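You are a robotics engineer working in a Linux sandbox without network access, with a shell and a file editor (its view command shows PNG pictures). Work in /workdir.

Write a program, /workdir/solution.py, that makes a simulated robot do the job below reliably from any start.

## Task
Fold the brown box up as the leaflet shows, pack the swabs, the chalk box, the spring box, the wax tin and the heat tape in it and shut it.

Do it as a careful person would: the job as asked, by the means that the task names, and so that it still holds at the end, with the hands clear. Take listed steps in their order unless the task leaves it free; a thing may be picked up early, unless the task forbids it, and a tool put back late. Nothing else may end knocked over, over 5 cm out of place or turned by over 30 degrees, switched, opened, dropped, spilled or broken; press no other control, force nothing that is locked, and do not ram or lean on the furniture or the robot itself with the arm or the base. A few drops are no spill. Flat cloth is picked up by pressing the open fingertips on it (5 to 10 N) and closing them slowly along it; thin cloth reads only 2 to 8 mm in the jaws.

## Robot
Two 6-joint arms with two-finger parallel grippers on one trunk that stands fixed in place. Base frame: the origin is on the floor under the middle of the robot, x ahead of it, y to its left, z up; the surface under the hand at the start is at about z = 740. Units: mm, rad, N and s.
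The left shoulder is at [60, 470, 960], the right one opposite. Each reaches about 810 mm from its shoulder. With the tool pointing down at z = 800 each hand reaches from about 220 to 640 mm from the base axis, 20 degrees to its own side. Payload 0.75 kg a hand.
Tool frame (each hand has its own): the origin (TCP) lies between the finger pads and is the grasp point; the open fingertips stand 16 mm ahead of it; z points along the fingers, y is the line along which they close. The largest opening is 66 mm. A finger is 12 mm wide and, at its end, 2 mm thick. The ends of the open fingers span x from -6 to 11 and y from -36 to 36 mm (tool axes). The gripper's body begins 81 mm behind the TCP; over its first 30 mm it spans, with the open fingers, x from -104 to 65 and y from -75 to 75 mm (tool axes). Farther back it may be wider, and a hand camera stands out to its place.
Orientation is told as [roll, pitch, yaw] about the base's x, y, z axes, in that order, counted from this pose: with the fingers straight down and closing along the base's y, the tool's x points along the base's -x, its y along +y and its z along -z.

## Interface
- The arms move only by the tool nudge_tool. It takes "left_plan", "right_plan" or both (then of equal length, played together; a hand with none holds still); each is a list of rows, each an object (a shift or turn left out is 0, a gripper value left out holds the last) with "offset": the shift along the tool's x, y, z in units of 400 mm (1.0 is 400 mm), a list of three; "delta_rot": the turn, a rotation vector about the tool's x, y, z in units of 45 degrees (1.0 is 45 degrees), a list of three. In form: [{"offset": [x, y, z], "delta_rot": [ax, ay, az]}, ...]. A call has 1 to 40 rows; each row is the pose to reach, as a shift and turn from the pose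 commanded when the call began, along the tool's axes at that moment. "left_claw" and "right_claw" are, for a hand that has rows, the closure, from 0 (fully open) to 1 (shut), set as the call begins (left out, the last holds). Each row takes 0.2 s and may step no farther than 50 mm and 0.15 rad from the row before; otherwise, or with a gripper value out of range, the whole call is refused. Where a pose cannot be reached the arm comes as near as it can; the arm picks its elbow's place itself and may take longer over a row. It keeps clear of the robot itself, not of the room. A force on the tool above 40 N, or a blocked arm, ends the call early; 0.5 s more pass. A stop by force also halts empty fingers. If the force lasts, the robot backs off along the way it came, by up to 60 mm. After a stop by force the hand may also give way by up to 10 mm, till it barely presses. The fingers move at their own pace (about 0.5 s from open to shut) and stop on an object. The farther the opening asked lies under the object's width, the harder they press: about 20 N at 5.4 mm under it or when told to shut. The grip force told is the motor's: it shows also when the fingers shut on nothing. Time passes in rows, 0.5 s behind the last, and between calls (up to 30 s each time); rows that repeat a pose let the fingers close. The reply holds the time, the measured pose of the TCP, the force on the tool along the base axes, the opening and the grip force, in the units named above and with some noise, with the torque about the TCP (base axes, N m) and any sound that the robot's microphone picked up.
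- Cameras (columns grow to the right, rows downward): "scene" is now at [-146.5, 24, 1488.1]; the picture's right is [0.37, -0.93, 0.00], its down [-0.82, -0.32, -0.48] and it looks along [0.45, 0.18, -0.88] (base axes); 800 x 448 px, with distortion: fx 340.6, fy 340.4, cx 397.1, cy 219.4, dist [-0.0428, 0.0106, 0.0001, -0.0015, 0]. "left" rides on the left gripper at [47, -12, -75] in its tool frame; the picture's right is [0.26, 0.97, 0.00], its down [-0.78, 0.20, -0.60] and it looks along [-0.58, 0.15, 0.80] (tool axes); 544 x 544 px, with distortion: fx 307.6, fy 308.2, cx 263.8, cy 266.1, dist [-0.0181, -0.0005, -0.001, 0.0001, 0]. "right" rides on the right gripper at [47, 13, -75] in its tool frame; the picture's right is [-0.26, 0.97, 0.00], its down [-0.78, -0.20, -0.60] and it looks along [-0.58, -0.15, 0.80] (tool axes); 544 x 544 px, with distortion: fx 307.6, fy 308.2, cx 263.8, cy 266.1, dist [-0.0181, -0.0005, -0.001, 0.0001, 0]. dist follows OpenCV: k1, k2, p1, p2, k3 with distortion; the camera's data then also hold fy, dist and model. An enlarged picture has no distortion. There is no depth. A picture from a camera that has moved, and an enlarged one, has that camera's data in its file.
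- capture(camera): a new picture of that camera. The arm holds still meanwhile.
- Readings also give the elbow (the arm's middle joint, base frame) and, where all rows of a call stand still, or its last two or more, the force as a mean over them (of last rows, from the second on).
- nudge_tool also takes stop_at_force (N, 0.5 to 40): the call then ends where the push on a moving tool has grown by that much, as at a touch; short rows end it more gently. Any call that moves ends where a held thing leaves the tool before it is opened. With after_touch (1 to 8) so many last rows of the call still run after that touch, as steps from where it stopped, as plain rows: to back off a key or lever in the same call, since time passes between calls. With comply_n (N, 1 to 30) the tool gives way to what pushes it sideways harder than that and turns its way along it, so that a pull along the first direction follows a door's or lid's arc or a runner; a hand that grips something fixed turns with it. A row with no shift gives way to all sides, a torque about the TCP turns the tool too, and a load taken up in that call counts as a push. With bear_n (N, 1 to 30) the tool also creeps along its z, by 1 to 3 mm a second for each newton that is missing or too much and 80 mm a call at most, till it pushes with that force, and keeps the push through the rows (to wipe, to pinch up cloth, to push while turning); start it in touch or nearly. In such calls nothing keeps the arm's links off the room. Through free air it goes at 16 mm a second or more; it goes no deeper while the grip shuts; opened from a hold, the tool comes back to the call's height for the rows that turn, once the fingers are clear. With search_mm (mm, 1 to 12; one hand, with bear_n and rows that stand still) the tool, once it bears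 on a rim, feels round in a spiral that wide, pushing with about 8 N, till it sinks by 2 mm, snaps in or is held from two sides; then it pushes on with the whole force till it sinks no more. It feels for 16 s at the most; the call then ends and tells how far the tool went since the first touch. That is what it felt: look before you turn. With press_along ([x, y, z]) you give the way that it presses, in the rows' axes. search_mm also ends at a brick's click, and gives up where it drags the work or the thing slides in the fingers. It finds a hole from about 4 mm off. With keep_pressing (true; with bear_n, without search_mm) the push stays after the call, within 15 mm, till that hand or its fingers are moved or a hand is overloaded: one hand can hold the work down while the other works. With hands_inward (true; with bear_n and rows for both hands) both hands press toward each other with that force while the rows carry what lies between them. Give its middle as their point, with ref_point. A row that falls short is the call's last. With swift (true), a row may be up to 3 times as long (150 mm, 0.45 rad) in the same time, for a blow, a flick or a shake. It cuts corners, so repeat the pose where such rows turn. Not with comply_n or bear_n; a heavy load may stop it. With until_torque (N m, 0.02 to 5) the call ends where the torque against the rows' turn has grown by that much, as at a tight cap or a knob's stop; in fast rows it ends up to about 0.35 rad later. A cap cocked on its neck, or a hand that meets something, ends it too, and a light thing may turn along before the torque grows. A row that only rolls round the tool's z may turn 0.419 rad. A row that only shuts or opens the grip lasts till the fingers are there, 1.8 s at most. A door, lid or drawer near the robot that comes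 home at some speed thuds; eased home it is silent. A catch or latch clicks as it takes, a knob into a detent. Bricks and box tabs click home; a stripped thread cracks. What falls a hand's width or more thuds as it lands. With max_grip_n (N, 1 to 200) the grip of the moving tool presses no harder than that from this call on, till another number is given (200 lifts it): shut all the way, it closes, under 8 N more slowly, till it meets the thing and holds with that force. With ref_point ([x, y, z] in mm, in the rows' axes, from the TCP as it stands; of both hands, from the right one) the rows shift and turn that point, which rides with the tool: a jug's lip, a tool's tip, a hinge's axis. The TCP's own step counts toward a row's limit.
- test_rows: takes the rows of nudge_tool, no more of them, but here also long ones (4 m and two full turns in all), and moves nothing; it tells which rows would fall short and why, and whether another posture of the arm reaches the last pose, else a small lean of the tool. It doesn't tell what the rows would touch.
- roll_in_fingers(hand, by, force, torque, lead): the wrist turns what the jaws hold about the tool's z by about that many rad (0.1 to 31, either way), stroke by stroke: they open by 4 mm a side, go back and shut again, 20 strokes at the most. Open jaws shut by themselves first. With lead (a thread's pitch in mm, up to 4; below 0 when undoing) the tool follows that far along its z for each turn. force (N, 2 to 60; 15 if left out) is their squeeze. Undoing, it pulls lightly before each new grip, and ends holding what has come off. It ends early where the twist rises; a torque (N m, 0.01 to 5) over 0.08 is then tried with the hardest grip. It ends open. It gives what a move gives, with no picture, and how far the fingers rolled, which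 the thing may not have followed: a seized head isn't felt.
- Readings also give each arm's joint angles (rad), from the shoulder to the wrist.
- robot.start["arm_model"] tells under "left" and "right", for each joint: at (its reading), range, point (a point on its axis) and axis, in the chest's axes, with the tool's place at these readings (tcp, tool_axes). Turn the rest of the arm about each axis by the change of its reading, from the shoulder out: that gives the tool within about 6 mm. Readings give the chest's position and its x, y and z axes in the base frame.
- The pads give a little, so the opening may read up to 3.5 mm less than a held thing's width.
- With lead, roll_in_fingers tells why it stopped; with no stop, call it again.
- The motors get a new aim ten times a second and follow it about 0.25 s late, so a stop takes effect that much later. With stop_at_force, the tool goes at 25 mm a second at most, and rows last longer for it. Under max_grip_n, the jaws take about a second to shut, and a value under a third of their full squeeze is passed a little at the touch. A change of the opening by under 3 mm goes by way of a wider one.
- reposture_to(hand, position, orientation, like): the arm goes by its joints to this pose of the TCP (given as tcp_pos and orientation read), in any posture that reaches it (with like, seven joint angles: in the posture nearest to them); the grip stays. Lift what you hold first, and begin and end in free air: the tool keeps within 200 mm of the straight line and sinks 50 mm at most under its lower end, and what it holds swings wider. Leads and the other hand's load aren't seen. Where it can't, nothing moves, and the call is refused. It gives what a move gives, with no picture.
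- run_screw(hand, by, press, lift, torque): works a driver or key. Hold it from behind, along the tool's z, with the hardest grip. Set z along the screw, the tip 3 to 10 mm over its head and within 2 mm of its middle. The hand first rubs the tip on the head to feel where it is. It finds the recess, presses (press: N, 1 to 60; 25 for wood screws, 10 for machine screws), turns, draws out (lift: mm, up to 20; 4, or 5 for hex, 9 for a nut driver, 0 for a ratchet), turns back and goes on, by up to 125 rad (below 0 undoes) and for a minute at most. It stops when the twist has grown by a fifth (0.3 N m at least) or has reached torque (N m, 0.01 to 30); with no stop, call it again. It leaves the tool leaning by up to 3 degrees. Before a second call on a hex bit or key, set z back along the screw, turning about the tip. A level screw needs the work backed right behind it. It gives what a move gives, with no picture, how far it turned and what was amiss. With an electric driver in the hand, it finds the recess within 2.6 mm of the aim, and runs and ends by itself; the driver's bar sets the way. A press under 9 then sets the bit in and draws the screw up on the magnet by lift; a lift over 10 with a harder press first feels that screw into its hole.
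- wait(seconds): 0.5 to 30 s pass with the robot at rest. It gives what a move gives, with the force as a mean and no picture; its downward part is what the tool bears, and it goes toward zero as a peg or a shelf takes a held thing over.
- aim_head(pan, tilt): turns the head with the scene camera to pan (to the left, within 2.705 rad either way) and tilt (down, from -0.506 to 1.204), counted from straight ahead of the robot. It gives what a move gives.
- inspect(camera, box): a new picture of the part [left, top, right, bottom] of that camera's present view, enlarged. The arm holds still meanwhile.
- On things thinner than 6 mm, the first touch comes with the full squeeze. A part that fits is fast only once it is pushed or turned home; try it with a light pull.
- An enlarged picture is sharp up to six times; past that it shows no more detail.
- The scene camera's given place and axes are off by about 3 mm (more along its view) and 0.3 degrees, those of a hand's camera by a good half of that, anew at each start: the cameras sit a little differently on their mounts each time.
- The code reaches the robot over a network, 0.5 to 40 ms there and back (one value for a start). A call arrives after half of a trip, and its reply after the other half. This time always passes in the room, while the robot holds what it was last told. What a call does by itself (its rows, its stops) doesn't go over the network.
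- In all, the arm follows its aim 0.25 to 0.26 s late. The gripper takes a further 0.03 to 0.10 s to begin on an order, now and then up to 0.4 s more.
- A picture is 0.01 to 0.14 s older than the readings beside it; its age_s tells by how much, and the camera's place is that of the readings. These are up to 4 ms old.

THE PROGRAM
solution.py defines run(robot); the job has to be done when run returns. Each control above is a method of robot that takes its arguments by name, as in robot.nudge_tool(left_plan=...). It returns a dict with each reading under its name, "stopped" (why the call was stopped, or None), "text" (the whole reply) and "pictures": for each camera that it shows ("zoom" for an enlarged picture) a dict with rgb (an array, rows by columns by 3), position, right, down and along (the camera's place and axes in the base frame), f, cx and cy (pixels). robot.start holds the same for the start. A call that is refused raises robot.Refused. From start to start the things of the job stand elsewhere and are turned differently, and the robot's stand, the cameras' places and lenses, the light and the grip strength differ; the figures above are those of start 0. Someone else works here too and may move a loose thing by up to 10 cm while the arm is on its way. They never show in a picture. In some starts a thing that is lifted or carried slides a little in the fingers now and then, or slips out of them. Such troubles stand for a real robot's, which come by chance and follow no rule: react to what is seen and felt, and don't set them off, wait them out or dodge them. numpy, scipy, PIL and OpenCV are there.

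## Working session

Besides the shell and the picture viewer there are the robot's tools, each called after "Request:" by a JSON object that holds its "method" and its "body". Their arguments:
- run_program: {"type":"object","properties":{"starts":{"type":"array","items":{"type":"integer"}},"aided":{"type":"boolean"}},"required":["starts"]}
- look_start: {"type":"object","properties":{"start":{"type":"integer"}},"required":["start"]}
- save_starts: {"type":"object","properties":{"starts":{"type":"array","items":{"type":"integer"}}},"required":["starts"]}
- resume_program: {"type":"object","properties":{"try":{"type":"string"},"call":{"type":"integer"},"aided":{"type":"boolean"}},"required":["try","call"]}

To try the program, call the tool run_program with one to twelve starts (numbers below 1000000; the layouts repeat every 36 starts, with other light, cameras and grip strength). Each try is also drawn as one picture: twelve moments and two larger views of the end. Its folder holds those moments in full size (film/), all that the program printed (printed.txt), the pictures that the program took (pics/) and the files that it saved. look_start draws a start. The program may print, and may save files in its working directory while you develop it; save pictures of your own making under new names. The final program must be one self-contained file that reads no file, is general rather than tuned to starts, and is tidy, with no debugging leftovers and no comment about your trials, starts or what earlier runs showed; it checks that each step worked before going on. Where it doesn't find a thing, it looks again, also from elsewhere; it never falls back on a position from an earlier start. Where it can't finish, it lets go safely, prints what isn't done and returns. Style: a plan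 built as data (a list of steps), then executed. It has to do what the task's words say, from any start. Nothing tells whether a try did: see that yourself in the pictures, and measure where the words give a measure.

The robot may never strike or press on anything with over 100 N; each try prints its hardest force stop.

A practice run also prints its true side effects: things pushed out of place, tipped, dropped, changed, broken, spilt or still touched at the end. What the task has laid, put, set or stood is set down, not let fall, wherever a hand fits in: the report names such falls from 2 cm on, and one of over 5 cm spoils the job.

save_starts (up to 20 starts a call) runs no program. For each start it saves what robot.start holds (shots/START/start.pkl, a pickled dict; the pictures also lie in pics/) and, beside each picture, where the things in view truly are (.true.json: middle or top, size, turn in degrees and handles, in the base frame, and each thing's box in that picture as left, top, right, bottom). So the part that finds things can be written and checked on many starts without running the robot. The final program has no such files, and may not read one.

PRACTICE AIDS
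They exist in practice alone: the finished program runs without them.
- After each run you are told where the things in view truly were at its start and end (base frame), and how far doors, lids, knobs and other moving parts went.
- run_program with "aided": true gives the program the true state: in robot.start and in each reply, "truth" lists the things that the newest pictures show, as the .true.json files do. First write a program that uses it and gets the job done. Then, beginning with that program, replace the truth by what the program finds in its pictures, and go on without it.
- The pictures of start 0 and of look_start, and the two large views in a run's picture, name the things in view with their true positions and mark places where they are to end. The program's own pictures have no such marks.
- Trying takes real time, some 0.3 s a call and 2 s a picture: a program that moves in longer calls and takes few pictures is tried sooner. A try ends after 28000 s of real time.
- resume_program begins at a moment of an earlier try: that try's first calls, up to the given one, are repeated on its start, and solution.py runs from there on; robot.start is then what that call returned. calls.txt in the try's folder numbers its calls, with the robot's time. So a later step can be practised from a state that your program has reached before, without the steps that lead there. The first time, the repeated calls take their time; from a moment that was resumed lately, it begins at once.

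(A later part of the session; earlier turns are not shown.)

Request:
{"method": "run_program", "body": {"starts": [204,205,206,207,208,209,210,211,212,213,214,215]}}

```text
start 204: the program ran to its end; ended at 913 s after 509 calls; force stops 0; side effects: none; picture: runs/100_start204/film.png
truly, at the start (base frame, mm): brown box middle [379.0, -212.0, 741.0], turned 173.0 degrees; swabs middle [332.0, 125.0, 750.0], turned 45.0 degrees; brown box inside top [379.0, -214.0, 743.0], turned 173.0 degrees; chalk box middle [360.0, 277.0, 749.0], turned -14.0 degrees; spring box middle [521.0, 24.0, 750.0], turned -161.0 degrees; wax tin middle [534.0, 219.0, 750.0], turned 163.0 degrees; heat tape middle [451.0, 276.0, 749.0], turned 16.0 degrees; brown box front wall middle [395.0, -92.0, 741.0], turned to -0.0 degrees (shut 90.0, open 0.0); brown box right front ear middle [265.0, -74.0, 741.0], turned to -0.0 degrees (shut 90.0, open 0.0); brown box wall top middle [398.0, -65.0, 741.0], turned to -0.0 degrees (shut 90.0, open 0.0); brown box inner wall middle [402.0, -38.0, 741.0], turned to 0.0 degrees (shut 90.0, open 0.0); brown box right side middle [249.0, -195.0, 741.0], turned to 0.0 degrees (shut 90.0, open 0.0); brown box left front ear middle [524.0, -107.0, 741.0], turned to -0.0 degrees (shut 90.0, open 0.0); brown box left side middle [509.0, -229.0, 741.0], turned to 0.0 degrees (shut 90.0, open 0.0); brown box back wall middle [364.0, -332.0, 741.0], turned to -0.0 degrees (shut 90.0, open 0.0); brown box right back ear middle [234.0, -314.0, 741.0], turned to 0.0 degrees (shut 90.0, open 0.0)
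truly, at the end (base frame, mm): brown box middle [380.0, -34.0, 741.0], turned 179.0 degrees; brown box inside top [380.0, -36.0, 743.0], turned 179.0 degrees; cross bar middle [352.0, 655.0, 749.0], turned 1.0 degrees; spacer block middle [525.0, 658.0, 751.0], turned -3.0 degrees; baby sleeve middle [371.0, 723.0, 746.0], turned -91.0 degrees; brown box back wall middle [378.0, -130.0, 766.0], turned to 90.5 degrees (shut 90.0, open 0.0)
truly, parts that move: brown box front wall turns from 90 (shut) to 0 (open) degrees: -0 at the start, -2.5 to 90.6 on the way, 89.4 at the end; brown box right front ear turns from 90 (shut) to 0 (open) degrees: -0 at the start, -58 to 154.8 on the way, 89.6 at the end; brown box wall top turns from 90 (shut) to 0 (open) degrees: -0 at the start, -0.2 to 98.1 on the way, 91.5 at the end; brown box inner wall turns from 90 (shut) to 0 (open) degrees: 0 at the start, 0 to 108.1 on the way, 87.7 at the end; brown box right side turns from 90 (shut) to 0 (open) degrees: 0 at the start, 0 to 156.1 on the way, 91.1 at the end; brown box left front ear turns from 90 (shut) to 0 (open) degrees: -0 at the start, -34 to 150.8 on the way, 89.6 at the end; brown box left side turns from 90 (shut) to 0 (open) degrees: 0 at the start, 0 to 150.2 on the way, 89.4 at the end; brown box back wall turns from 90 (shut) to 0 (open) degrees: -0 at the start, -0.8 to 90.5 on the way, 90.5 at the end
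Done: the box is folded, packed and shut.

start 205: the program ran to its end; ended at 877 s after 482 calls; force stops 0; side effects: none; picture: runs/100_start205/film.png
truly, at the start (base frame, mm): brown box middle [408.0, -288.0, 741.0], turned -178.0 degrees; swabs middle [425.0, 77.0, 750.0], turned 2.0 degrees; brown box inside top [408.0, -290.0, 743.0], turned -178.0 degrees; chalk box middle [390.0, -14.0, 749.0], turned -116.0 degrees; spring box middle [571.0, -22.0, 750.0], turned -47.0 degrees; wax tin middle [551.0, 147.0, 750.0], turned 54.0 degrees; heat tape middle [380.0, 161.0, 749.0], turned 28.0 degrees; brown box front wall middle [404.0, -167.0, 741.0], turned to -0.0 degrees (shut 90.0, open 0.0); brown box wall top middle [403.0, -140.0, 741.0], turned to -0.0 degrees (shut 90.0, open 0.0); brown box right front ear middle [274.0, -170.0, 741.0], turned to -0.0 degrees (shut 90.0, open 0.0); brown box inner wall middle [403.0, -113.0, 741.0], turned to 0.0 degrees (shut 90.0, open 0.0); brown box right side middle [277.0, -292.0, 741.0], turned to 0.0 degrees (shut 90.0, open 0.0); brown box left front ear middle [535.0, -162.0, 741.0], turned to -0.0 degrees (shut 90.0, open 0.0); brown box left side middle [538.0, -284.0, 741.0], turned to 0.0 degrees (shut 90.0, open 0.0); brown box back wall middle [411.0, -409.0, 741.0], turned to -0.0 degrees (shut 90.0, open 0.0); brown box right back ear middle [281.0, -412.0, 741.0], turned to 0.0 degrees (shut 90.0, open 0.0)
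truly, at the end (base frame, mm): brown box middle [381.0, -27.0, 741.0], turned -178.0 degrees; brown box inside top [381.0, -28.0, 743.0], turned -178.0 degrees; cross bar middle [352.0, 555.0, 749.0], turned 1.0 degrees; baby sleeve middle [371.0, 623.0, 746.0], turned -91.0 degrees; spacer block middle [525.0, 558.0, 751.0], turned -3.0 degrees
truly, parts that move: brown box front wall turns from 90 (shut) to 0 (open) degrees: -0 at the start, -3.5 to 90.6 on the way, 89.4 at the end; brown box wall top turns from 90 (shut) to 0 (open) degrees: -0 at the start, -0.2 to 97.8 on the way, 91.2 at the end; brown box right front ear turns from 90 (shut) to 0 (open) degrees: -0 at the start, -41.8 to 152.9 on the way, 89.6 at the end; brown box inner wall turns from 90 (shut) to 0 (open) degrees: 0 at the start, 0 to 109.4 on the way, 87.9 at the end; brown box right side turns from 90 (shut) to 0 (open) degrees: 0 at the start, 0 to 152 on the way, 89.4 at the end; brown box left front ear turns from 90 (shut) to 0 (open) degrees: -0 at the start, -35.5 to 150.3 on the way, 89.6 at the end; brown box left side turns from 90 (shut) to 0 (open) degrees: 0 at the start, 0 to 150.7 on the way, 89.6 at the end; brown box back wall turns from 90 (shut) to 0 (open) degrees: -0 at the start, -0.9 to 29.6 on the way, 29.3 at the end
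Done: the box is folded, packed and shut.

start 206: the program ran to its end; ended at 985 s after 556 calls; force stops 0; side effects: none; picture: runs/100_start206/film.png
truly, at the start (base frame, mm): brown box middle [386.0, -295.0, 741.0], turned 159.0 degrees; swabs middle [331.0, -16.0, 750.0], turned 130.0 degrees; brown box inside top [385.0, -297.0, 743.0], turned 159.0 degrees; chalk box middle [436.0, 195.0, 749.0], turned 131.0 degrees; spring box middle [595.0, -88.0, 750.0], turned -97.0 degrees; wax tin middle [503.0, 32.0, 750.0], turned 161.0 degrees; heat tape middle [421.0, 33.0, 749.0], turned 169.0 degrees; brown box front wall middle [430.0, -183.0, 741.0], turned to -0.0 degrees (shut 90.0, open 0.0); brown box right front ear middle [309.0, -134.0, 741.0], turned to -0.0 degrees (shut 90.0, open 0.0); brown box wall top middle [440.0, -157.0, 741.0], turned to -0.0 degrees (shut 90.0, open 0.0); brown box right side middle [264.0, -248.0, 741.0], turned to 0.0 degrees (shut 90.0, open 0.0); brown box inner wall middle [449.0, -132.0, 741.0], turned to 0.0 degrees (shut 90.0, open 0.0); brown box left front ear middle [552.0, -228.0, 741.0], turned to -0.0 degrees (shut 90.0, open 0.0); brown box back wall middle [342.0, -408.0, 741.0], turned to -0.0 degrees (shut 90.0, open 0.0); brown box left side middle [508.0, -343.0, 741.0], turned to 0.0 degrees (shut 90.0, open 0.0); brown box right back ear middle [221.0, -360.0, 741.0], turned to 0.0 degrees (shut 90.0, open 0.0)
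truly, at the end (base frame, mm): brown box middle [382.0, -32.0, 741.0], turned -179.0 degrees; brown box inside top [382.0, -33.0, 743.0], turned -179.0 degrees; cross bar middle [352.0, 505.0, 749.0], turned 1.0 degrees; baby sleeve middle [371.0, 573.0, 746.0], turned -91.0 degrees; spacer block middle [525.0, 508.0, 751.0], turned -3.0 degrees; brown box back wall middle [383.0, -128.0, 766.0], turned to 90.5 degrees (shut 90.0, open 0.0)
truly, parts that move: brown box front wall turns from 90 (shut) to 0 (open) degrees: -0 at the start, -2.9 to 90.6 on the way, 89.4 at the end; brown box right front ear turns from 90 (shut) to 0 (open) degrees: -0 at the start, -35.4 to 155.5 on the way, 89.6 at the end; brown box wall top turns from 90 (shut) to 0 (open) degrees: -0 at the start, -0.2 to 98 on the way, 91.9 at the end; brown box right side turns from 90 (shut) to 0 (open) degrees: 0 at the start, 0 to 150.2 on the way, 89.4 at the end; brown box inner wall turns from 90 (shut) to 0 (open) degrees: 0 at the start, 0 to 109.1 on the way, 87.2 at the end; brown box left front ear turns from 90 (shut) to 0 (open) degrees: -0 at the start, -32.9 to 151.4 on the way, 89.6 at the end; brown box back wall turns from 90 (shut) to 0 (open) degrees: -0 at the start, -0.5 to 90.5 on the way, 90.5 at the end; brown box left side turns from 90 (shut) to 0 (open) degrees: 0 at the start, 0 to 149.9 on the way, 89.5 at the end
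Done: the box is folded, packed and shut.

start 207: the program ran to its end; ended at 932 s after 526 calls; force stops 0; side effects: none; picture: runs/100_start207/film.png
truly, at the start (base frame, mm): brown box middle [380.0, -340.0, 741.0], turned 172.0 degrees; swabs middle [564.0, 81.0, 750.0], turned 94.0 degrees; brown box inside top [380.0, -341.0, 743.0], turned 172.0 degrees; chalk box middle [489.0, -85.0, 749.0], turned -87.0 degrees; spring box middle [326.0, 101.0, 750.0], turned 171.0 degrees; wax tin middle [336.0, 14.0, 750.0], turned -29.0 degrees; heat tape middle [475.0, 4.0, 749.0], turned 161.0 degrees; brown box front wall middle [397.0, -220.0, 741.0], turned to -0.0 degrees (shut 90.0, open 0.0); brown box right front ear middle [269.0, -200.0, 741.0], turned to -0.0 degrees (shut 90.0, open 0.0); brown box wall top middle [401.0, -193.0, 741.0], turned to -0.0 degrees (shut 90.0, open 0.0); brown box right side middle [251.0, -321.0, 741.0], turned to 0.0 degrees (shut 90.0, open 0.0); brown box inner wall middle [405.0, -167.0, 741.0], turned to 0.0 degrees (shut 90.0, open 0.0); brown box left front ear middle [527.0, -237.0, 741.0], turned to -0.0 degrees (shut 90.0, open 0.0); brown box left side middle [509.0, -359.0, 741.0], turned to 0.0 degrees (shut 90.0, open 0.0); brown box back wall middle [363.0, -459.0, 741.0], turned to -0.0 degrees (shut 90.0, open 0.0); brown box right back ear middle [234.0, -440.0, 741.0], turned to 0.0 degrees (shut 90.0, open 0.0)
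truly, at the end (base frame, mm): brown box middle [381.0, -27.0, 741.0], turned -180.0 degrees; brown box inside top [381.0, -29.0, 743.0], turned -180.0 degrees; cross bar middle [352.0, 505.0, 749.0], turned 1.0 degrees; baby sleeve middle [371.0, 573.0, 746.0], turned -91.0 degrees; spacer block middle [525.0, 508.0, 751.0], turned -3.0 degrees; box leaflet middle [730.0, -373.0, 873.0], turned -106.0 degrees
truly, parts that move: brown box front wall turns from 90 (shut) to 0 (open) degrees: -0 at the start, -2.6 to 90.5 on the way, 89.4 at the end; brown box right front ear turns from 90 (shut) to 0 (open) degrees: -0 at the start, -51.4 to 154.9 on the way, 89.6 at the end; brown box wall top turns from 90 (shut) to 0 (open) degrees: -0 at the start, -0.2 to 97.8 on the way, 89.6 at the end; brown box right side turns from 90 (shut) to 0 (open) degrees: 0 at the start, 0 to 154.8 on the way, 89.6 at the end; brown box inner wall turns from 90 (shut) to 0 (open) degrees: 0 at the start, 0 to 109.1 on the way, 89.5 at the end; brown box left front ear turns from 90 (shut) to 0 (open) degrees: -0 at the start, -34.4 to 151.5 on the way, 89.6 at the end; brown box left side turns from 90 (shut) to 0 (open) degrees: 0 at the start, 0 to 150.3 on the way, 89.4 at the end; brown box back wall turns from 90 (shut) to 0 (open) degrees: -0 at the start, -0.9 to 27.7 on the way, 27.2 at the end
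Done: the box is folded, packed and shut.

start 208: the program ran to its end; ended at 184 s after 109 calls; force stops 0; side effects: none; picture: runs/100_start208/film.png
truly, at the start (base frame, mm): brown box middle [521.0, -277.0, 741.0], turned 172.0 degrees; swabs middle [541.0, 112.0, 750.0], turned 136.0 degrees; brown box inside top [520.0, -278.0, 743.0], turned 172.0 degrees; chalk box middle [564.0, -4.0, 749.0], turned -171.0 degrees; spring box middle [409.0, -57.0, 750.0], turned -120.0 degrees; wax tin middle [434.0, 57.0, 750.0], turned -162.0 degrees; heat tape middle [349.0, 163.0, 749.0], turned 79.0 degrees; brown box right side middle [391.0, -258.0, 741.0], turned to 0.0 degrees (shut 90.0, open 0.0); brown box right front ear middle [408.0, -137.0, 741.0], turned to -0.0 degrees (shut 90.0, open 0.0); brown box right back ear middle [375.0, -378.0, 741.0], turned to 0.0 degrees (shut 90.0, open 0.0); brown box front wall middle [537.0, -157.0, 741.0], turned to -0.0 degrees (shut 90.0, open 0.0); brown box wall top middle [541.0, -130.0, 741.0], turned to -0.0 degrees (shut 90.0, open 0.0); brown box inner wall middle [545.0, -103.0, 741.0], turned to 0.0 degrees (shut 90.0, open 0.0); brown box back wall middle [504.0, -396.0, 741.0], turned to -0.0 degrees (shut 90.0, open 0.0); brown box right lid wing middle [368.0, -497.0, 741.0], turned to 0.0 degrees (shut 90.0, open 0.0); brown box left side middle [650.0, -295.0, 741.0], turned to 0.0 degrees (shut 90.0, open 0.0)
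truly, at the end (base frame, mm): brown box middle [521.0, -277.0, 741.0], turned 172.0 degrees; swabs middle [541.0, 112.0, 750.0], turned 136.0 degrees; brown box inside top [520.0, -278.0, 743.0], turned 172.0 degrees; chalk box middle [564.0, -4.0, 749.0], turned -171.0 degrees; spring box middle [409.0, -57.0, 750.0], turned -120.0 degrees; wax tin middle [301.0, 283.0, 750.0], turned 146.0 degrees; heat tape middle [349.0, 163.0, 749.0], turned 79.0 degrees; brown box right lid wing middle [368.0, -497.0, 741.0], turned to 0.0 degrees (shut 90.0, open 0.0); cross bar middle [402.0, 555.0, 749.0], turned 1.0 degrees; brown box right back ear middle [375.0, -378.0, 741.0], turned to 0.0 degrees (shut 90.0, open 0.0); brown box lid middle [488.0, -511.0, 741.0], turned to 0.0 degrees (shut 90.0, open 0.0); brown box back wall middle [504.0, -396.0, 741.0], turned to -0.0 degrees (shut 90.0, open 0.0); baby sleeve middle [421.0, 623.0, 746.0], turned -91.0 degrees; brown box lid flap middle [473.0, -621.0, 741.0], turned to 0.0 degrees (shut 90.0, open 0.0); spacer block middle [575.0, 558.0, 751.0], turned -3.0 degrees; brown box right side middle [391.0, -258.0, 741.0], turned to 0.0 degrees (shut 90.0, open 0.0)
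truly, parts that move: brown box right side turns from 90 (shut) to 0 (open) degrees: 0 at the start, 0 to 0 on the way, 0 at the end; brown box right front ear turns from 90 (shut) to 0 (open) degrees: -0 at the start, -0 to -0 on the way, -0 at the end; brown box right back ear turns from 90 (shut) to 0 (open) degrees: 0 at the start, 0 to 0 on the way, 0 at the end; brown box front wall turns from 90 (shut) to 0 (open) degrees: -0 at the start, -0 to -0 on the way, -0 at the end; brown box wall top turns from 90 (shut) to 0 (open) degrees: -0 at the start, -0 to -0 on the way, -0 at the end; brown box inner wall turns from 90 (shut) to 0 (open) degrees: 0 at the start, 0 to 0 on the way, 0 at the end; brown box back wall turns from 90 (shut) to 0 (open) degrees: -0 at the start, -0 to -0 on the way, -0 at the end; brown box right lid wing turns from 90 (shut) to 0 (open) degrees: 0 at the start, 0 to 0 on the way, 0 at the end
Could not make room for folding: the right hand cannot reach [571. -12. 752.].
Could not make room for folding: the right hand cannot reach [571. -12. 752.].
Could not make room for folding: the right hand cannot reach [571. -11. 752.].
Could not make room for folding: the right hand cannot reach [571. -12. 752.].
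Could not make room for folding: the right hand cannot reach [571. -12. 752.].
Not done: make room for folding; slide the flat box into reach; fold up the far side; fold up the near side; square the near side; fold in the near back ear; fold in the near front ear; square the far side; fold in the far back ear; fold in the far front ear; fold up the front wall; roll it over; press its tabs into the slots; fold up the back wall; fold in the far wing; fold in the near wing; fold in the flap; crease the flap; let go of the front wall; pack the swabs; pack the chalk box; pack the spring box; pack the wax tin; pack the heat tape; swing the lid over with its wings inside; press the lid shut; take the hands away.

start 209: the program ran to its end; ended at 1006 s after 572 calls; force stops 1, the hardest at 40 N; side effects: none; picture: runs/100_start209/film.png
truly, at the start (base frame, mm): brown box middle [375.0, -333.0, 741.0], turned -165.0 degrees; swabs middle [476.0, 87.0, 750.0], turned -160.0 degrees; brown box inside top [375.0, -334.0, 743.0], turned -165.0 degrees; chalk box middle [327.0, 246.0, 749.0], turned 66.0 degrees; spring box middle [574.0, -60.0, 750.0], turned 40.0 degrees; wax tin middle [353.0, 51.0, 750.0], turned 32.0 degrees; heat tape middle [486.0, -17.0, 749.0], turned -79.0 degrees; brown box left side middle [501.0, -298.0, 741.0], turned to 0.0 degrees (shut 90.0, open 0.0); brown box front wall middle [343.0, -216.0, 741.0], turned to -0.0 degrees (shut 90.0, open 0.0); brown box back wall middle [406.0, -449.0, 741.0], turned to -0.0 degrees (shut 90.0, open 0.0); brown box wall top middle [336.0, -190.0, 741.0], turned to -0.0 degrees (shut 90.0, open 0.0); brown box left front ear middle [468.0, -180.0, 741.0], turned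 to -0.0 degrees (shut 90.0, open 0.0); brown box left back ear middle [532.0, -414.0, 741.0], turned to 0.0 degrees (shut 90.0, open 0.0); brown box inner wall middle [329.0, -164.0, 741.0], turned to 0.0 degrees (shut 90.0, open 0.0); brown box right side middle [248.0, -367.0, 741.0], turned to 0.0 degrees (shut 90.0, open 0.0); brown box right front ear middle [216.0, -249.0, 741.0], turned to -0.0 degrees (shut 90.0, open 0.0)
truly, at the end (base frame, mm): brown box middle [389.0, -29.0, 741.0], turned -180.0 degrees; brown box inside top [389.0, -30.0, 743.0], turned -180.0 degrees; cross bar middle [352.0, 555.0, 749.0], turned 1.0 degrees; baby sleeve middle [371.0, 623.0, 746.0], turned -91.0 degrees; spacer block middle [525.0, 558.0, 751.0], turned -3.0 degrees
truly, parts that move: brown box left side turns from 90 (shut) to 0 (open) degrees: 0 at the start, -0.2 to 150.1 on the way, 89.4 at the end; brown box front wall turns from 90 (shut) to 0 (open) degrees: -0 at the start, -2.2 to 90.6 on the way, 89.4 at the end; brown box back wall turns from 90 (shut) to 0 (open) degrees: -0 at the start, -1.5 to 29.6 on the way, 29.3 at the end; brown box wall top turns from 90 (shut) to 0 (open) degrees: -0 at the start, -0.2 to 97.9 on the way, 89.3 at the end; brown box left front ear turns from 90 (shut) to 0 (open) degrees: -0 at the start, -33.6 to 151.1 on the way, 89.6 at the end; brown box left back ear turns from 90 (shut) to 0 (open) degrees: 0 at the start, -34 to 151.8 on the way, 89.9 at the end; brown box inner wall turns from 90 (shut) to 0 (open) degrees: 0 at the start, 0 to 109.3 on the way, 89.9 at the end; brown box right side turns from 90 (shut) to 0 (open) degrees: 0 at the start, 0 to 152.7 on the way, 89.4 at the end
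Could not fold up the far side: a move ended early: stopped in row 2 (right hand): the force on the tool passed its limit at 40 N (the readings are from after the stop); the commanded pose is now the measured one.
Done: the box is folded, packed and shut.

start 210: the program ran to its end; ended at 878 s after 494 calls; force stops 0; side effects: none; picture: runs/100_start210/film.png
truly, at the start (base frame, mm): brown box middle [436.0, -164.0, 741.0], turned 161.0 degrees; swabs middle [587.0, 183.0, 750.0], turned -162.0 degrees; brown box inside top [435.0, -166.0, 743.0], turned 161.0 degrees; chalk box middle [566.0, 85.0, 749.0], turned 154.0 degrees; spring box middle [487.0, 294.0, 750.0], turned -33.0 degrees; wax tin middle [320.0, 75.0, 750.0], turned 32.0 degrees; heat tape middle [385.0, 219.0, 749.0], turned -135.0 degrees; brown box right side middle [313.0, -121.0, 741.0], turned to 0.0 degrees (shut 90.0, open 0.0); brown box right front ear middle [353.0, -5.0, 741.0], turned to -0.0 degrees (shut 90.0, open 0.0); brown box front wall middle [476.0, -50.0, 741.0], turned to -0.0 degrees (shut 90.0, open 0.0); brown box wall top middle [485.0, -24.0, 741.0], turned to -0.0 degrees (shut 90.0, open 0.0); brown box right back ear middle [273.0, -234.0, 741.0], turned to 0.0 degrees (shut 90.0, open 0.0); brown box inner wall middle [494.0, 1.0, 741.0], turned to 0.0 degrees (shut 90.0, open 0.0); brown box back wall middle [396.0, -278.0, 741.0], turned to -0.0 degrees (shut 90.0, open 0.0); brown box left side middle [559.0, -208.0, 741.0], turned to 0.0 degrees (shut 90.0, open 0.0); brown box left front ear middle [600.0, -92.0, 741.0], turned to -0.0 degrees (shut 90.0, open 0.0)
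truly, at the end (base frame, mm): brown box middle [381.0, -29.0, 741.0], turned -180.0 degrees; brown box inside top [381.0, -31.0, 743.0], turned -180.0 degrees; cross bar middle [402.0, 605.0, 749.0], turned 1.0 degrees; baby sleeve middle [421.0, 673.0, 746.0], turned -91.0 degrees; spacer block middle [575.0, 608.0, 751.0], turned -3.0 degrees
truly, parts that move: brown box right side turns from 90 (shut) to 0 (open) degrees: 0 at the start, 0 to 154.8 on the way, 89.7 at the end; brown box right front ear turns from 90 (shut) to 0 (open) degrees: -0 at the start, -53.1 to 154.4 on the way, 89.6 at the end; brown box front wall turns from 90 (shut) to 0 (open) degrees: -0 at the start, -3.8 to 90.6 on the way, 89.4 at the end; brown box wall top turns from 90 (shut) to 0 (open) degrees: -0 at the start, -0.2 to 97.8 on the way, 90.1 at the end; brown box right back ear turns from 90 (shut) to 0 (open) degrees: 0 at the start, -53.6 to 154 on the way, 89.9 at the end; brown box inner wall turns from 90 (shut) to 0 (open) degrees: 0 at the start, 0 to 109.5 on the way, 89.1 at the end; brown box back wall turns from 90 (shut) to 0 (open) degrees: -0 at the start, -1.3 to 30.9 on the way, 30.5 at the end; brown box left side turns from 90 (shut) to 0 (open) degrees: 0 at the start, 0 to 150 on the way, 89.4 at the end
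Done: the box is folded, packed and shut.

start 211: the program ran to its end; ended at 946 s after 546 calls; force stops 0; side effects: none; picture: runs/100_start211/film.png
truly, at the start (base frame, mm): brown box middle [371.0, -322.0, 741.0], turned 162.0 degrees; swabs middle [346.0, 186.0, 750.0], turned -153.0 degrees; brown box inside top [371.0, -324.0, 743.0], turned 162.0 degrees; chalk box middle [313.0, 92.0, 749.0], turned -12.0 degrees; spring box middle [360.0, -37.0, 750.0], turned -114.0 degrees; wax tin middle [400.0, 64.0, 750.0], turned 48.0 degrees; heat tape middle [462.0, -18.0, 749.0], turned -88.0 degrees; brown box front wall middle [409.0, -208.0, 741.0], turned to -0.0 degrees (shut 90.0, open 0.0); brown box wall top middle [418.0, -182.0, 741.0], turned to -0.0 degrees (shut 90.0, open 0.0); brown box right front ear middle [286.0, -165.0, 741.0], turned to -0.0 degrees (shut 90.0, open 0.0); brown box inner wall middle [427.0, -156.0, 741.0], turned to 0.0 degrees (shut 90.0, open 0.0); brown box right side middle [247.0, -281.0, 741.0], turned to 0.0 degrees (shut 90.0, open 0.0); brown box left front ear middle [534.0, -248.0, 741.0], turned to -0.0 degrees (shut 90.0, open 0.0); brown box left side middle [495.0, -364.0, 741.0], turned to 0.0 degrees (shut 90.0, open 0.0); brown box back wall middle [333.0, -437.0, 741.0], turned to -0.0 degrees (shut 90.0, open 0.0); brown box right back ear middle [209.0, -395.0, 741.0], turned to 0.0 degrees (shut 90.0, open 0.0)
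truly, at the end (base frame, mm): brown box middle [372.0, -24.0, 741.0], turned 180.0 degrees; brown box inside top [372.0, -26.0, 743.0], turned 180.0 degrees; cross bar middle [352.0, 505.0, 749.0], turned 1.0 degrees; baby sleeve middle [371.0, 573.0, 746.0], turned -91.0 degrees; spacer block middle [525.0, 508.0, 751.0], turned -3.0 degrees
truly, parts that move: brown box front wall turns from 90 (shut) to 0 (open) degrees: -0 at the start, -2.1 to 90.6 on the way, 89.4 at the end; brown box wall top turns from 90 (shut) to 0 (open) degrees: -0 at the start, -0.2 to 98 on the way, 91.2 at the end; brown box right front ear turns from 90 (shut) to 0 (open) degrees: -0 at the start, -38.4 to 155.3 on the way, 89.6 at the end; brown box inner wall turns from 90 (shut) to 0 (open) degrees: 0 at the start, 0 to 109.2 on the way, 88 at the end; brown box right side turns from 90 (shut) to 0 (open) degrees: 0 at the start, 0 to 151 on the way, 89.5 at the end; brown box left front ear turns from 90 (shut) to 0 (open) degrees: -0 at the start, -32.7 to 152.6 on the way, 89.6 at the end; brown box left side turns from 90 (shut) to 0 (open) degrees: 0 at the start, 0 to 149.8 on the way, 89.4 at the end; brown box back wall turns from 90 (shut) to 0 (open) degrees: -0 at the start, -1 to 30.9 on the way, 30.7 at the end
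Done: the box is folded, packed and shut.

start 212: the program ran to its end; ended at 885 s after 489 calls; force stops 0; side effects: none; picture: runs/100_start212/film.png
truly, at the start (base frame, mm): brown box middle [445.0, -266.0, 741.0], turned -165.0 degrees; swabs middle [546.0, -11.0, 750.0], turned -32.0 degrees; brown box inside top [445.0, -268.0, 743.0], turned -165.0 degrees; chalk box middle [352.0, -4.0, 749.0], turned -174.0 degrees; spring box middle [365.0, 178.0, 750.0], turned 61.0 degrees; wax tin middle [304.0, 73.0, 750.0], turned -114.0 degrees; heat tape middle [537.0, 150.0, 749.0], turned 20.0 degrees; brown box inner wall middle [400.0, -97.0, 741.0], turned to 0.0 degrees (shut 90.0, open 0.0); brown box right front ear middle [287.0, -181.0, 741.0], turned to -0.0 degrees (shut 90.0, open 0.0); brown box wall top middle [407.0, -123.0, 741.0], turned to -0.0 degrees (shut 90.0, open 0.0); brown box front wall middle [414.0, -149.0, 741.0], turned to -0.0 degrees (shut 90.0, open 0.0); brown box right side middle [319.0, -300.0, 741.0], turned to 0.0 degrees (shut 90.0, open 0.0); brown box left front ear middle [540.0, -114.0, 741.0], turned to -0.0 degrees (shut 90.0, open 0.0); brown box right back ear middle [350.0, -416.0, 741.0], turned to 0.0 degrees (shut 90.0, open 0.0); brown box back wall middle [476.0, -383.0, 741.0], turned to -0.0 degrees (shut 90.0, open 0.0); brown box left side middle [571.0, -233.0, 741.0], turned to 0.0 degrees (shut 90.0, open 0.0)
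truly, at the end (base frame, mm): brown box middle [379.0, -24.0, 741.0], turned 180.0 degrees; brown box inside top [379.0, -26.0, 743.0], turned 180.0 degrees; cross bar middle [352.0, 555.0, 749.0], turned 1.0 degrees; baby sleeve middle [371.0, 623.0, 746.0], turned -91.0 degrees; spacer block middle [525.0, 558.0, 751.0], turned -3.0 degrees
truly, parts that move: brown box inner wall turns from 90 (shut) to 0 (open) degrees: 0 at the start, 0 to 106.8 on the way, 88.7 at the end; brown box right front ear turns from 90 (shut) to 0 (open) degrees: -0 at the start, -38.2 to 154.6 on the way, 89.6 at the end; brown box wall top turns from 90 (shut) to 0 (open) degrees: -0 at the start, -0.2 to 98 on the way, 90.5 at the end; brown box front wall turns from 90 (shut) to 0 (open) degrees: -0 at the start, -2.9 to 90.6 on the way, 89.4 at the end; brown box right side turns from 90 (shut) to 0 (open) degrees: 0 at the start, 0 to 151 on the way, 89.4 at the end; brown box left front ear turns from 90 (shut) to 0 (open) degrees: -0 at the start, -34.5 to 148.5 on the way, 89.6 at the end; brown box right back ear turns from 90 (shut) to 0 (open) degrees: 0 at the start, -38.7 to 154.7 on the way, 89.9 at the end; brown box back wall turns from 90 (shut) to 0 (open) degrees: -0 at the start, -0.9 to 28.6 on the way, 28.3 at the end
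Done: the box is folded, packed and shut.

start 213: the program ran to its end; ended at 896 s after 499 calls; force stops 0; side effects: none; picture: runs/100_start213/film.png
truly, at the start (base frame, mm): brown box middle [350.0, -278.0, 741.0], turned 179.0 degrees; swabs middle [410.0, 120.0, 750.0], turned 141.0 degrees; brown box inside top [350.0, -280.0, 743.0], turned 179.0 degrees; chalk box middle [523.0, 146.0, 749.0], turned -57.0 degrees; spring box middle [485.0, -4.0, 750.0], turned -177.0 degrees; wax tin middle [325.0, -12.0, 750.0], turned 101.0 degrees; heat tape middle [280.0, 134.0, 749.0], turned -117.0 degrees; brown box inner wall middle [352.0, -103.0, 741.0], turned to 0.0 degrees (shut 90.0, open 0.0); brown box front wall middle [351.0, -157.0, 741.0], turned to -0.0 degrees (shut 90.0, open 0.0); brown box wall top middle [352.0, -130.0, 741.0], turned to -0.0 degrees (shut 90.0, open 0.0); brown box left front ear middle [482.0, -157.0, 741.0], turned to -0.0 degrees (shut 90.0, open 0.0); brown box left side middle [481.0, -279.0, 741.0], turned to 0.0 degrees (shut 90.0, open 0.0); brown box right front ear middle [221.0, -154.0, 741.0], turned to -0.0 degrees (shut 90.0, open 0.0); brown box right side middle [219.0, -277.0, 741.0], turned to 0.0 degrees (shut 90.0, open 0.0); brown box back wall middle [349.0, -399.0, 741.0], turned to -0.0 degrees (shut 90.0, open 0.0); brown box left back ear middle [479.0, -399.0, 741.0], turned to 0.0 degrees (shut 90.0, open 0.0)
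truly, at the end (base frame, mm): brown box middle [381.0, -36.0, 741.0], turned 180.0 degrees; brown box inside top [381.0, -38.0, 743.0], turned 180.0 degrees; cross bar middle [352.0, 505.0, 749.0], turned 1.0 degrees; baby sleeve middle [371.0, 573.0, 746.0], turned -91.0 degrees; spacer block middle [525.0, 508.0, 751.0], turned -3.0 degrees; box leaflet middle [739.0, -364.0, 873.0], turned -97.0 degrees; brown box back wall middle [381.0, -133.0, 766.0], turned to 90.5 degrees (shut 90.0, open 0.0)
truly, parts that move: brown box inner wall turns from 90 (shut) to 0 (open) degrees: 0 at the start, 0 to 108.5 on the way, 88.6 at the end; brown box front wall turns from 90 (shut) to 0 (open) degrees: -0 at the start, -2.7 to 90.6 on the way, 89.4 at the end; brown box wall top turns from 90 (shut) to 0 (open) degrees: -0 at the start, -0.3 to 97.9 on the way, 90.5 at the end; brown box left front ear turns from 90 (shut) to 0 (open) degrees: -0 at the start, -34.7 to 150.3 on the way, 89.6 at the end; brown box left side turns from 90 (shut) to 0 (open) degrees: 0 at the start, 0 to 150.4 on the way, 89.4 at the end; brown box right front ear turns from 90 (shut) to 0 (open) degrees: -0 at the start, -53.3 to 154.3 on the way, 89.6 at the end; brown box right side turns from 90 (shut) to 0 (open) degrees: 0 at the start, 0 to 154.8 on the way, 89.6 at the end; brown box back wall turns from 90 (shut) to 0 (open) degrees: -0 at the start, -0.9 to 90.5 on the way, 90.5 at the end
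Done: the box is folded, packed and shut.

start 214: the program ran to its end; ended at 1002 s after 552 calls; force stops 0; side effects: none; picture: runs/100_start214/film.png
truly, at the start (base frame, mm): brown box middle [421.0, -307.0, 741.0], turned 177.0 degrees; swabs middle [375.0, 177.0, 750.0], turned -5.0 degrees; brown box inside top [421.0, -309.0, 743.0], turned 177.0 degrees; chalk box middle [413.0, -22.0, 749.0], turned -158.0 degrees; spring box middle [564.0, -62.0, 750.0], turned 172.0 degrees; wax tin middle [290.0, -30.0, 750.0], turned 12.0 degrees; heat tape middle [467.0, 72.0, 749.0], turned -53.0 degrees; brown box front wall middle [428.0, -186.0, 741.0], turned to -0.0 degrees (shut 90.0, open 0.0); brown box wall top middle [429.0, -159.0, 741.0], turned to -0.0 degrees (shut 90.0, open 0.0); brown box right side middle [290.0, -299.0, 741.0], turned to 0.0 degrees (shut 90.0, open 0.0); brown box right front ear middle [297.0, -177.0, 741.0], turned to -0.0 degrees (shut 90.0, open 0.0); brown box inner wall middle [431.0, -132.0, 741.0], turned to 0.0 degrees (shut 90.0, open 0.0); brown box left side middle [551.0, -314.0, 741.0], turned to 0.0 degrees (shut 90.0, open 0.0); brown box back wall middle [414.0, -427.0, 741.0], turned to -0.0 degrees (shut 90.0, open 0.0); brown box left front ear middle [558.0, -192.0, 741.0], turned to -0.0 degrees (shut 90.0, open 0.0); brown box right back ear middle [283.0, -419.0, 741.0], turned to 0.0 degrees (shut 90.0, open 0.0)
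truly, at the end (base frame, mm): brown box middle [379.0, -27.0, 741.0], turned -180.0 degrees; brown box inside top [379.0, -29.0, 743.0], turned -180.0 degrees; cross bar middle [352.0, 505.0, 749.0], turned 1.0 degrees; baby sleeve middle [371.0, 573.0, 746.0], turned -91.0 degrees; spacer block middle [525.0, 508.0, 751.0], turned -3.0 degrees; box leaflet middle [739.0, -399.0, 873.0], turned -73.0 degrees
truly, parts that move: brown box front wall turns from 90 (shut) to 0 (open) degrees: -0 at the start, -1.6 to 90.6 on the way, 89.4 at the end; brown box wall top turns from 90 (shut) to 0 (open) degrees: -0 at the start, -0.2 to 98.1 on the way, 90.2 at the end; brown box right side turns from 90 (shut) to 0 (open) degrees: 0 at the start, 0 to 153 on the way, 89.7 at the end; brown box right front ear turns from 90 (shut) to 0 (open) degrees: -0 at the start, -45.6 to 153.9 on the way, 89.6 at the end; brown box inner wall turns from 90 (shut) to 0 (open) degrees: 0 at the start, 0 to 109.4 on the way, 89 at the end; brown box left side turns from 90 (shut) to 0 (open) degrees: 0 at the start, 0 to 150.3 on the way, 89.4 at the end; brown box back wall turns from 90 (shut) to 0 (open) degrees: -0 at the start, -1 to 26.6 on the way, 26.3 at the end; brown box left front ear turns from 90 (shut) to 0 (open) degrees: -0 at the start, -34.4 to 150.7 on the way, 89.6 at the end
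Done: the box is folded, packed and shut.

start 215: the program ran to its end; ended at 838 s after 459 calls; force stops 0; side effects: none; picture: runs/100_start215/film.png
truly, at the start (base frame, mm): brown box middle [371.0, -149.0, 741.0], turned 152.0 degrees; swabs middle [523.0, 146.0, 750.0], turned -37.0 degrees; brown box inside top [370.0, -151.0, 743.0], turned 152.0 degrees; chalk box middle [473.0, 239.0, 749.0], turned -93.0 degrees; spring box middle [386.0, 289.0, 750.0], turned 68.0 degrees; wax tin middle [417.0, 120.0, 750.0], turned -95.0 degrees; heat tape middle [289.0, 138.0, 749.0], turned -67.0 degrees; brown box right side middle [256.0, -87.0, 741.0], turned to 0.0 degrees (shut 90.0, open 0.0); brown box right back ear middle [199.0, -193.0, 741.0], turned to 0.0 degrees (shut 90.0, open 0.0); brown box right front ear middle [314.0, 20.0, 741.0], turned to 0.0 degrees (shut 90.0, open 0.0); brown box front wall middle [428.0, -43.0, 741.0], turned to -0.0 degrees (shut 90.0, open 0.0); brown box back wall middle [313.0, -256.0, 741.0], turned to -0.0 degrees (shut 90.0, open 0.0); brown box wall top middle [441.0, -19.0, 741.0], turned to -0.0 degrees (shut 90.0, open 0.0); brown box inner wall middle [454.0, 5.0, 741.0], turned to -0.0 degrees (shut 90.0, open 0.0); brown box right lid wing middle [151.0, -303.0, 741.0], turned to 0.0 degrees (shut 90.0, open 0.0); brown box left side middle [486.0, -211.0, 741.0], turned to 0.0 degrees (shut 90.0, open 0.0)
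truly, at the end (base frame, mm): brown box middle [376.0, -21.0, 741.0], turned -179.0 degrees; brown box inside top [376.0, -22.0, 743.0], turned -179.0 degrees; cross bar middle [352.0, 605.0, 749.0], turned 1.0 degrees; spacer block middle [525.0, 608.0, 751.0], turned -3.0 degrees; baby sleeve middle [371.0, 673.0, 746.0], turned -91.0 degrees
truly, parts that move: brown box right side turns from 90 (shut) to 0 (open) degrees: 0 at the start, 0 to 151.6 on the way, 89.7 at the end; brown box right back ear turns from 90 (shut) to 0 (open) degrees: 0 at the start, -40.8 to 155 on the way, 89.9 at the end; brown box right front ear turns from 90 (shut) to 0 (open) degrees: 0 at the start, -40.4 to 154.8 on the way, 89.6 at the end; brown box front wall turns from 90 (shut) to 0 (open) degrees: -0 at the start, -2.5 to 90.7 on the way, 89.4 at the end; brown box back wall turns from 90 (shut) to 0 (open) degrees: -0 at the start, -0.8 to 26.2 on the way, 26 at the end; brown box wall top turns from 90 (shut) to 0 (open) degrees: -0 at the start, -0.2 to 98 on the way, 89.3 at the end; brown box inner wall turns from 90 (shut) to 0 (open) degrees: -0 at the start, -0 to 109.1 on the way, 89.9 at the end; brown box right lid wing turns from 90 (shut) to 0 (open) degrees: 0 at the start, 0 to 106.7 on the way, 87.8 at the end
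Done: the box is folded, packed and shut.
```

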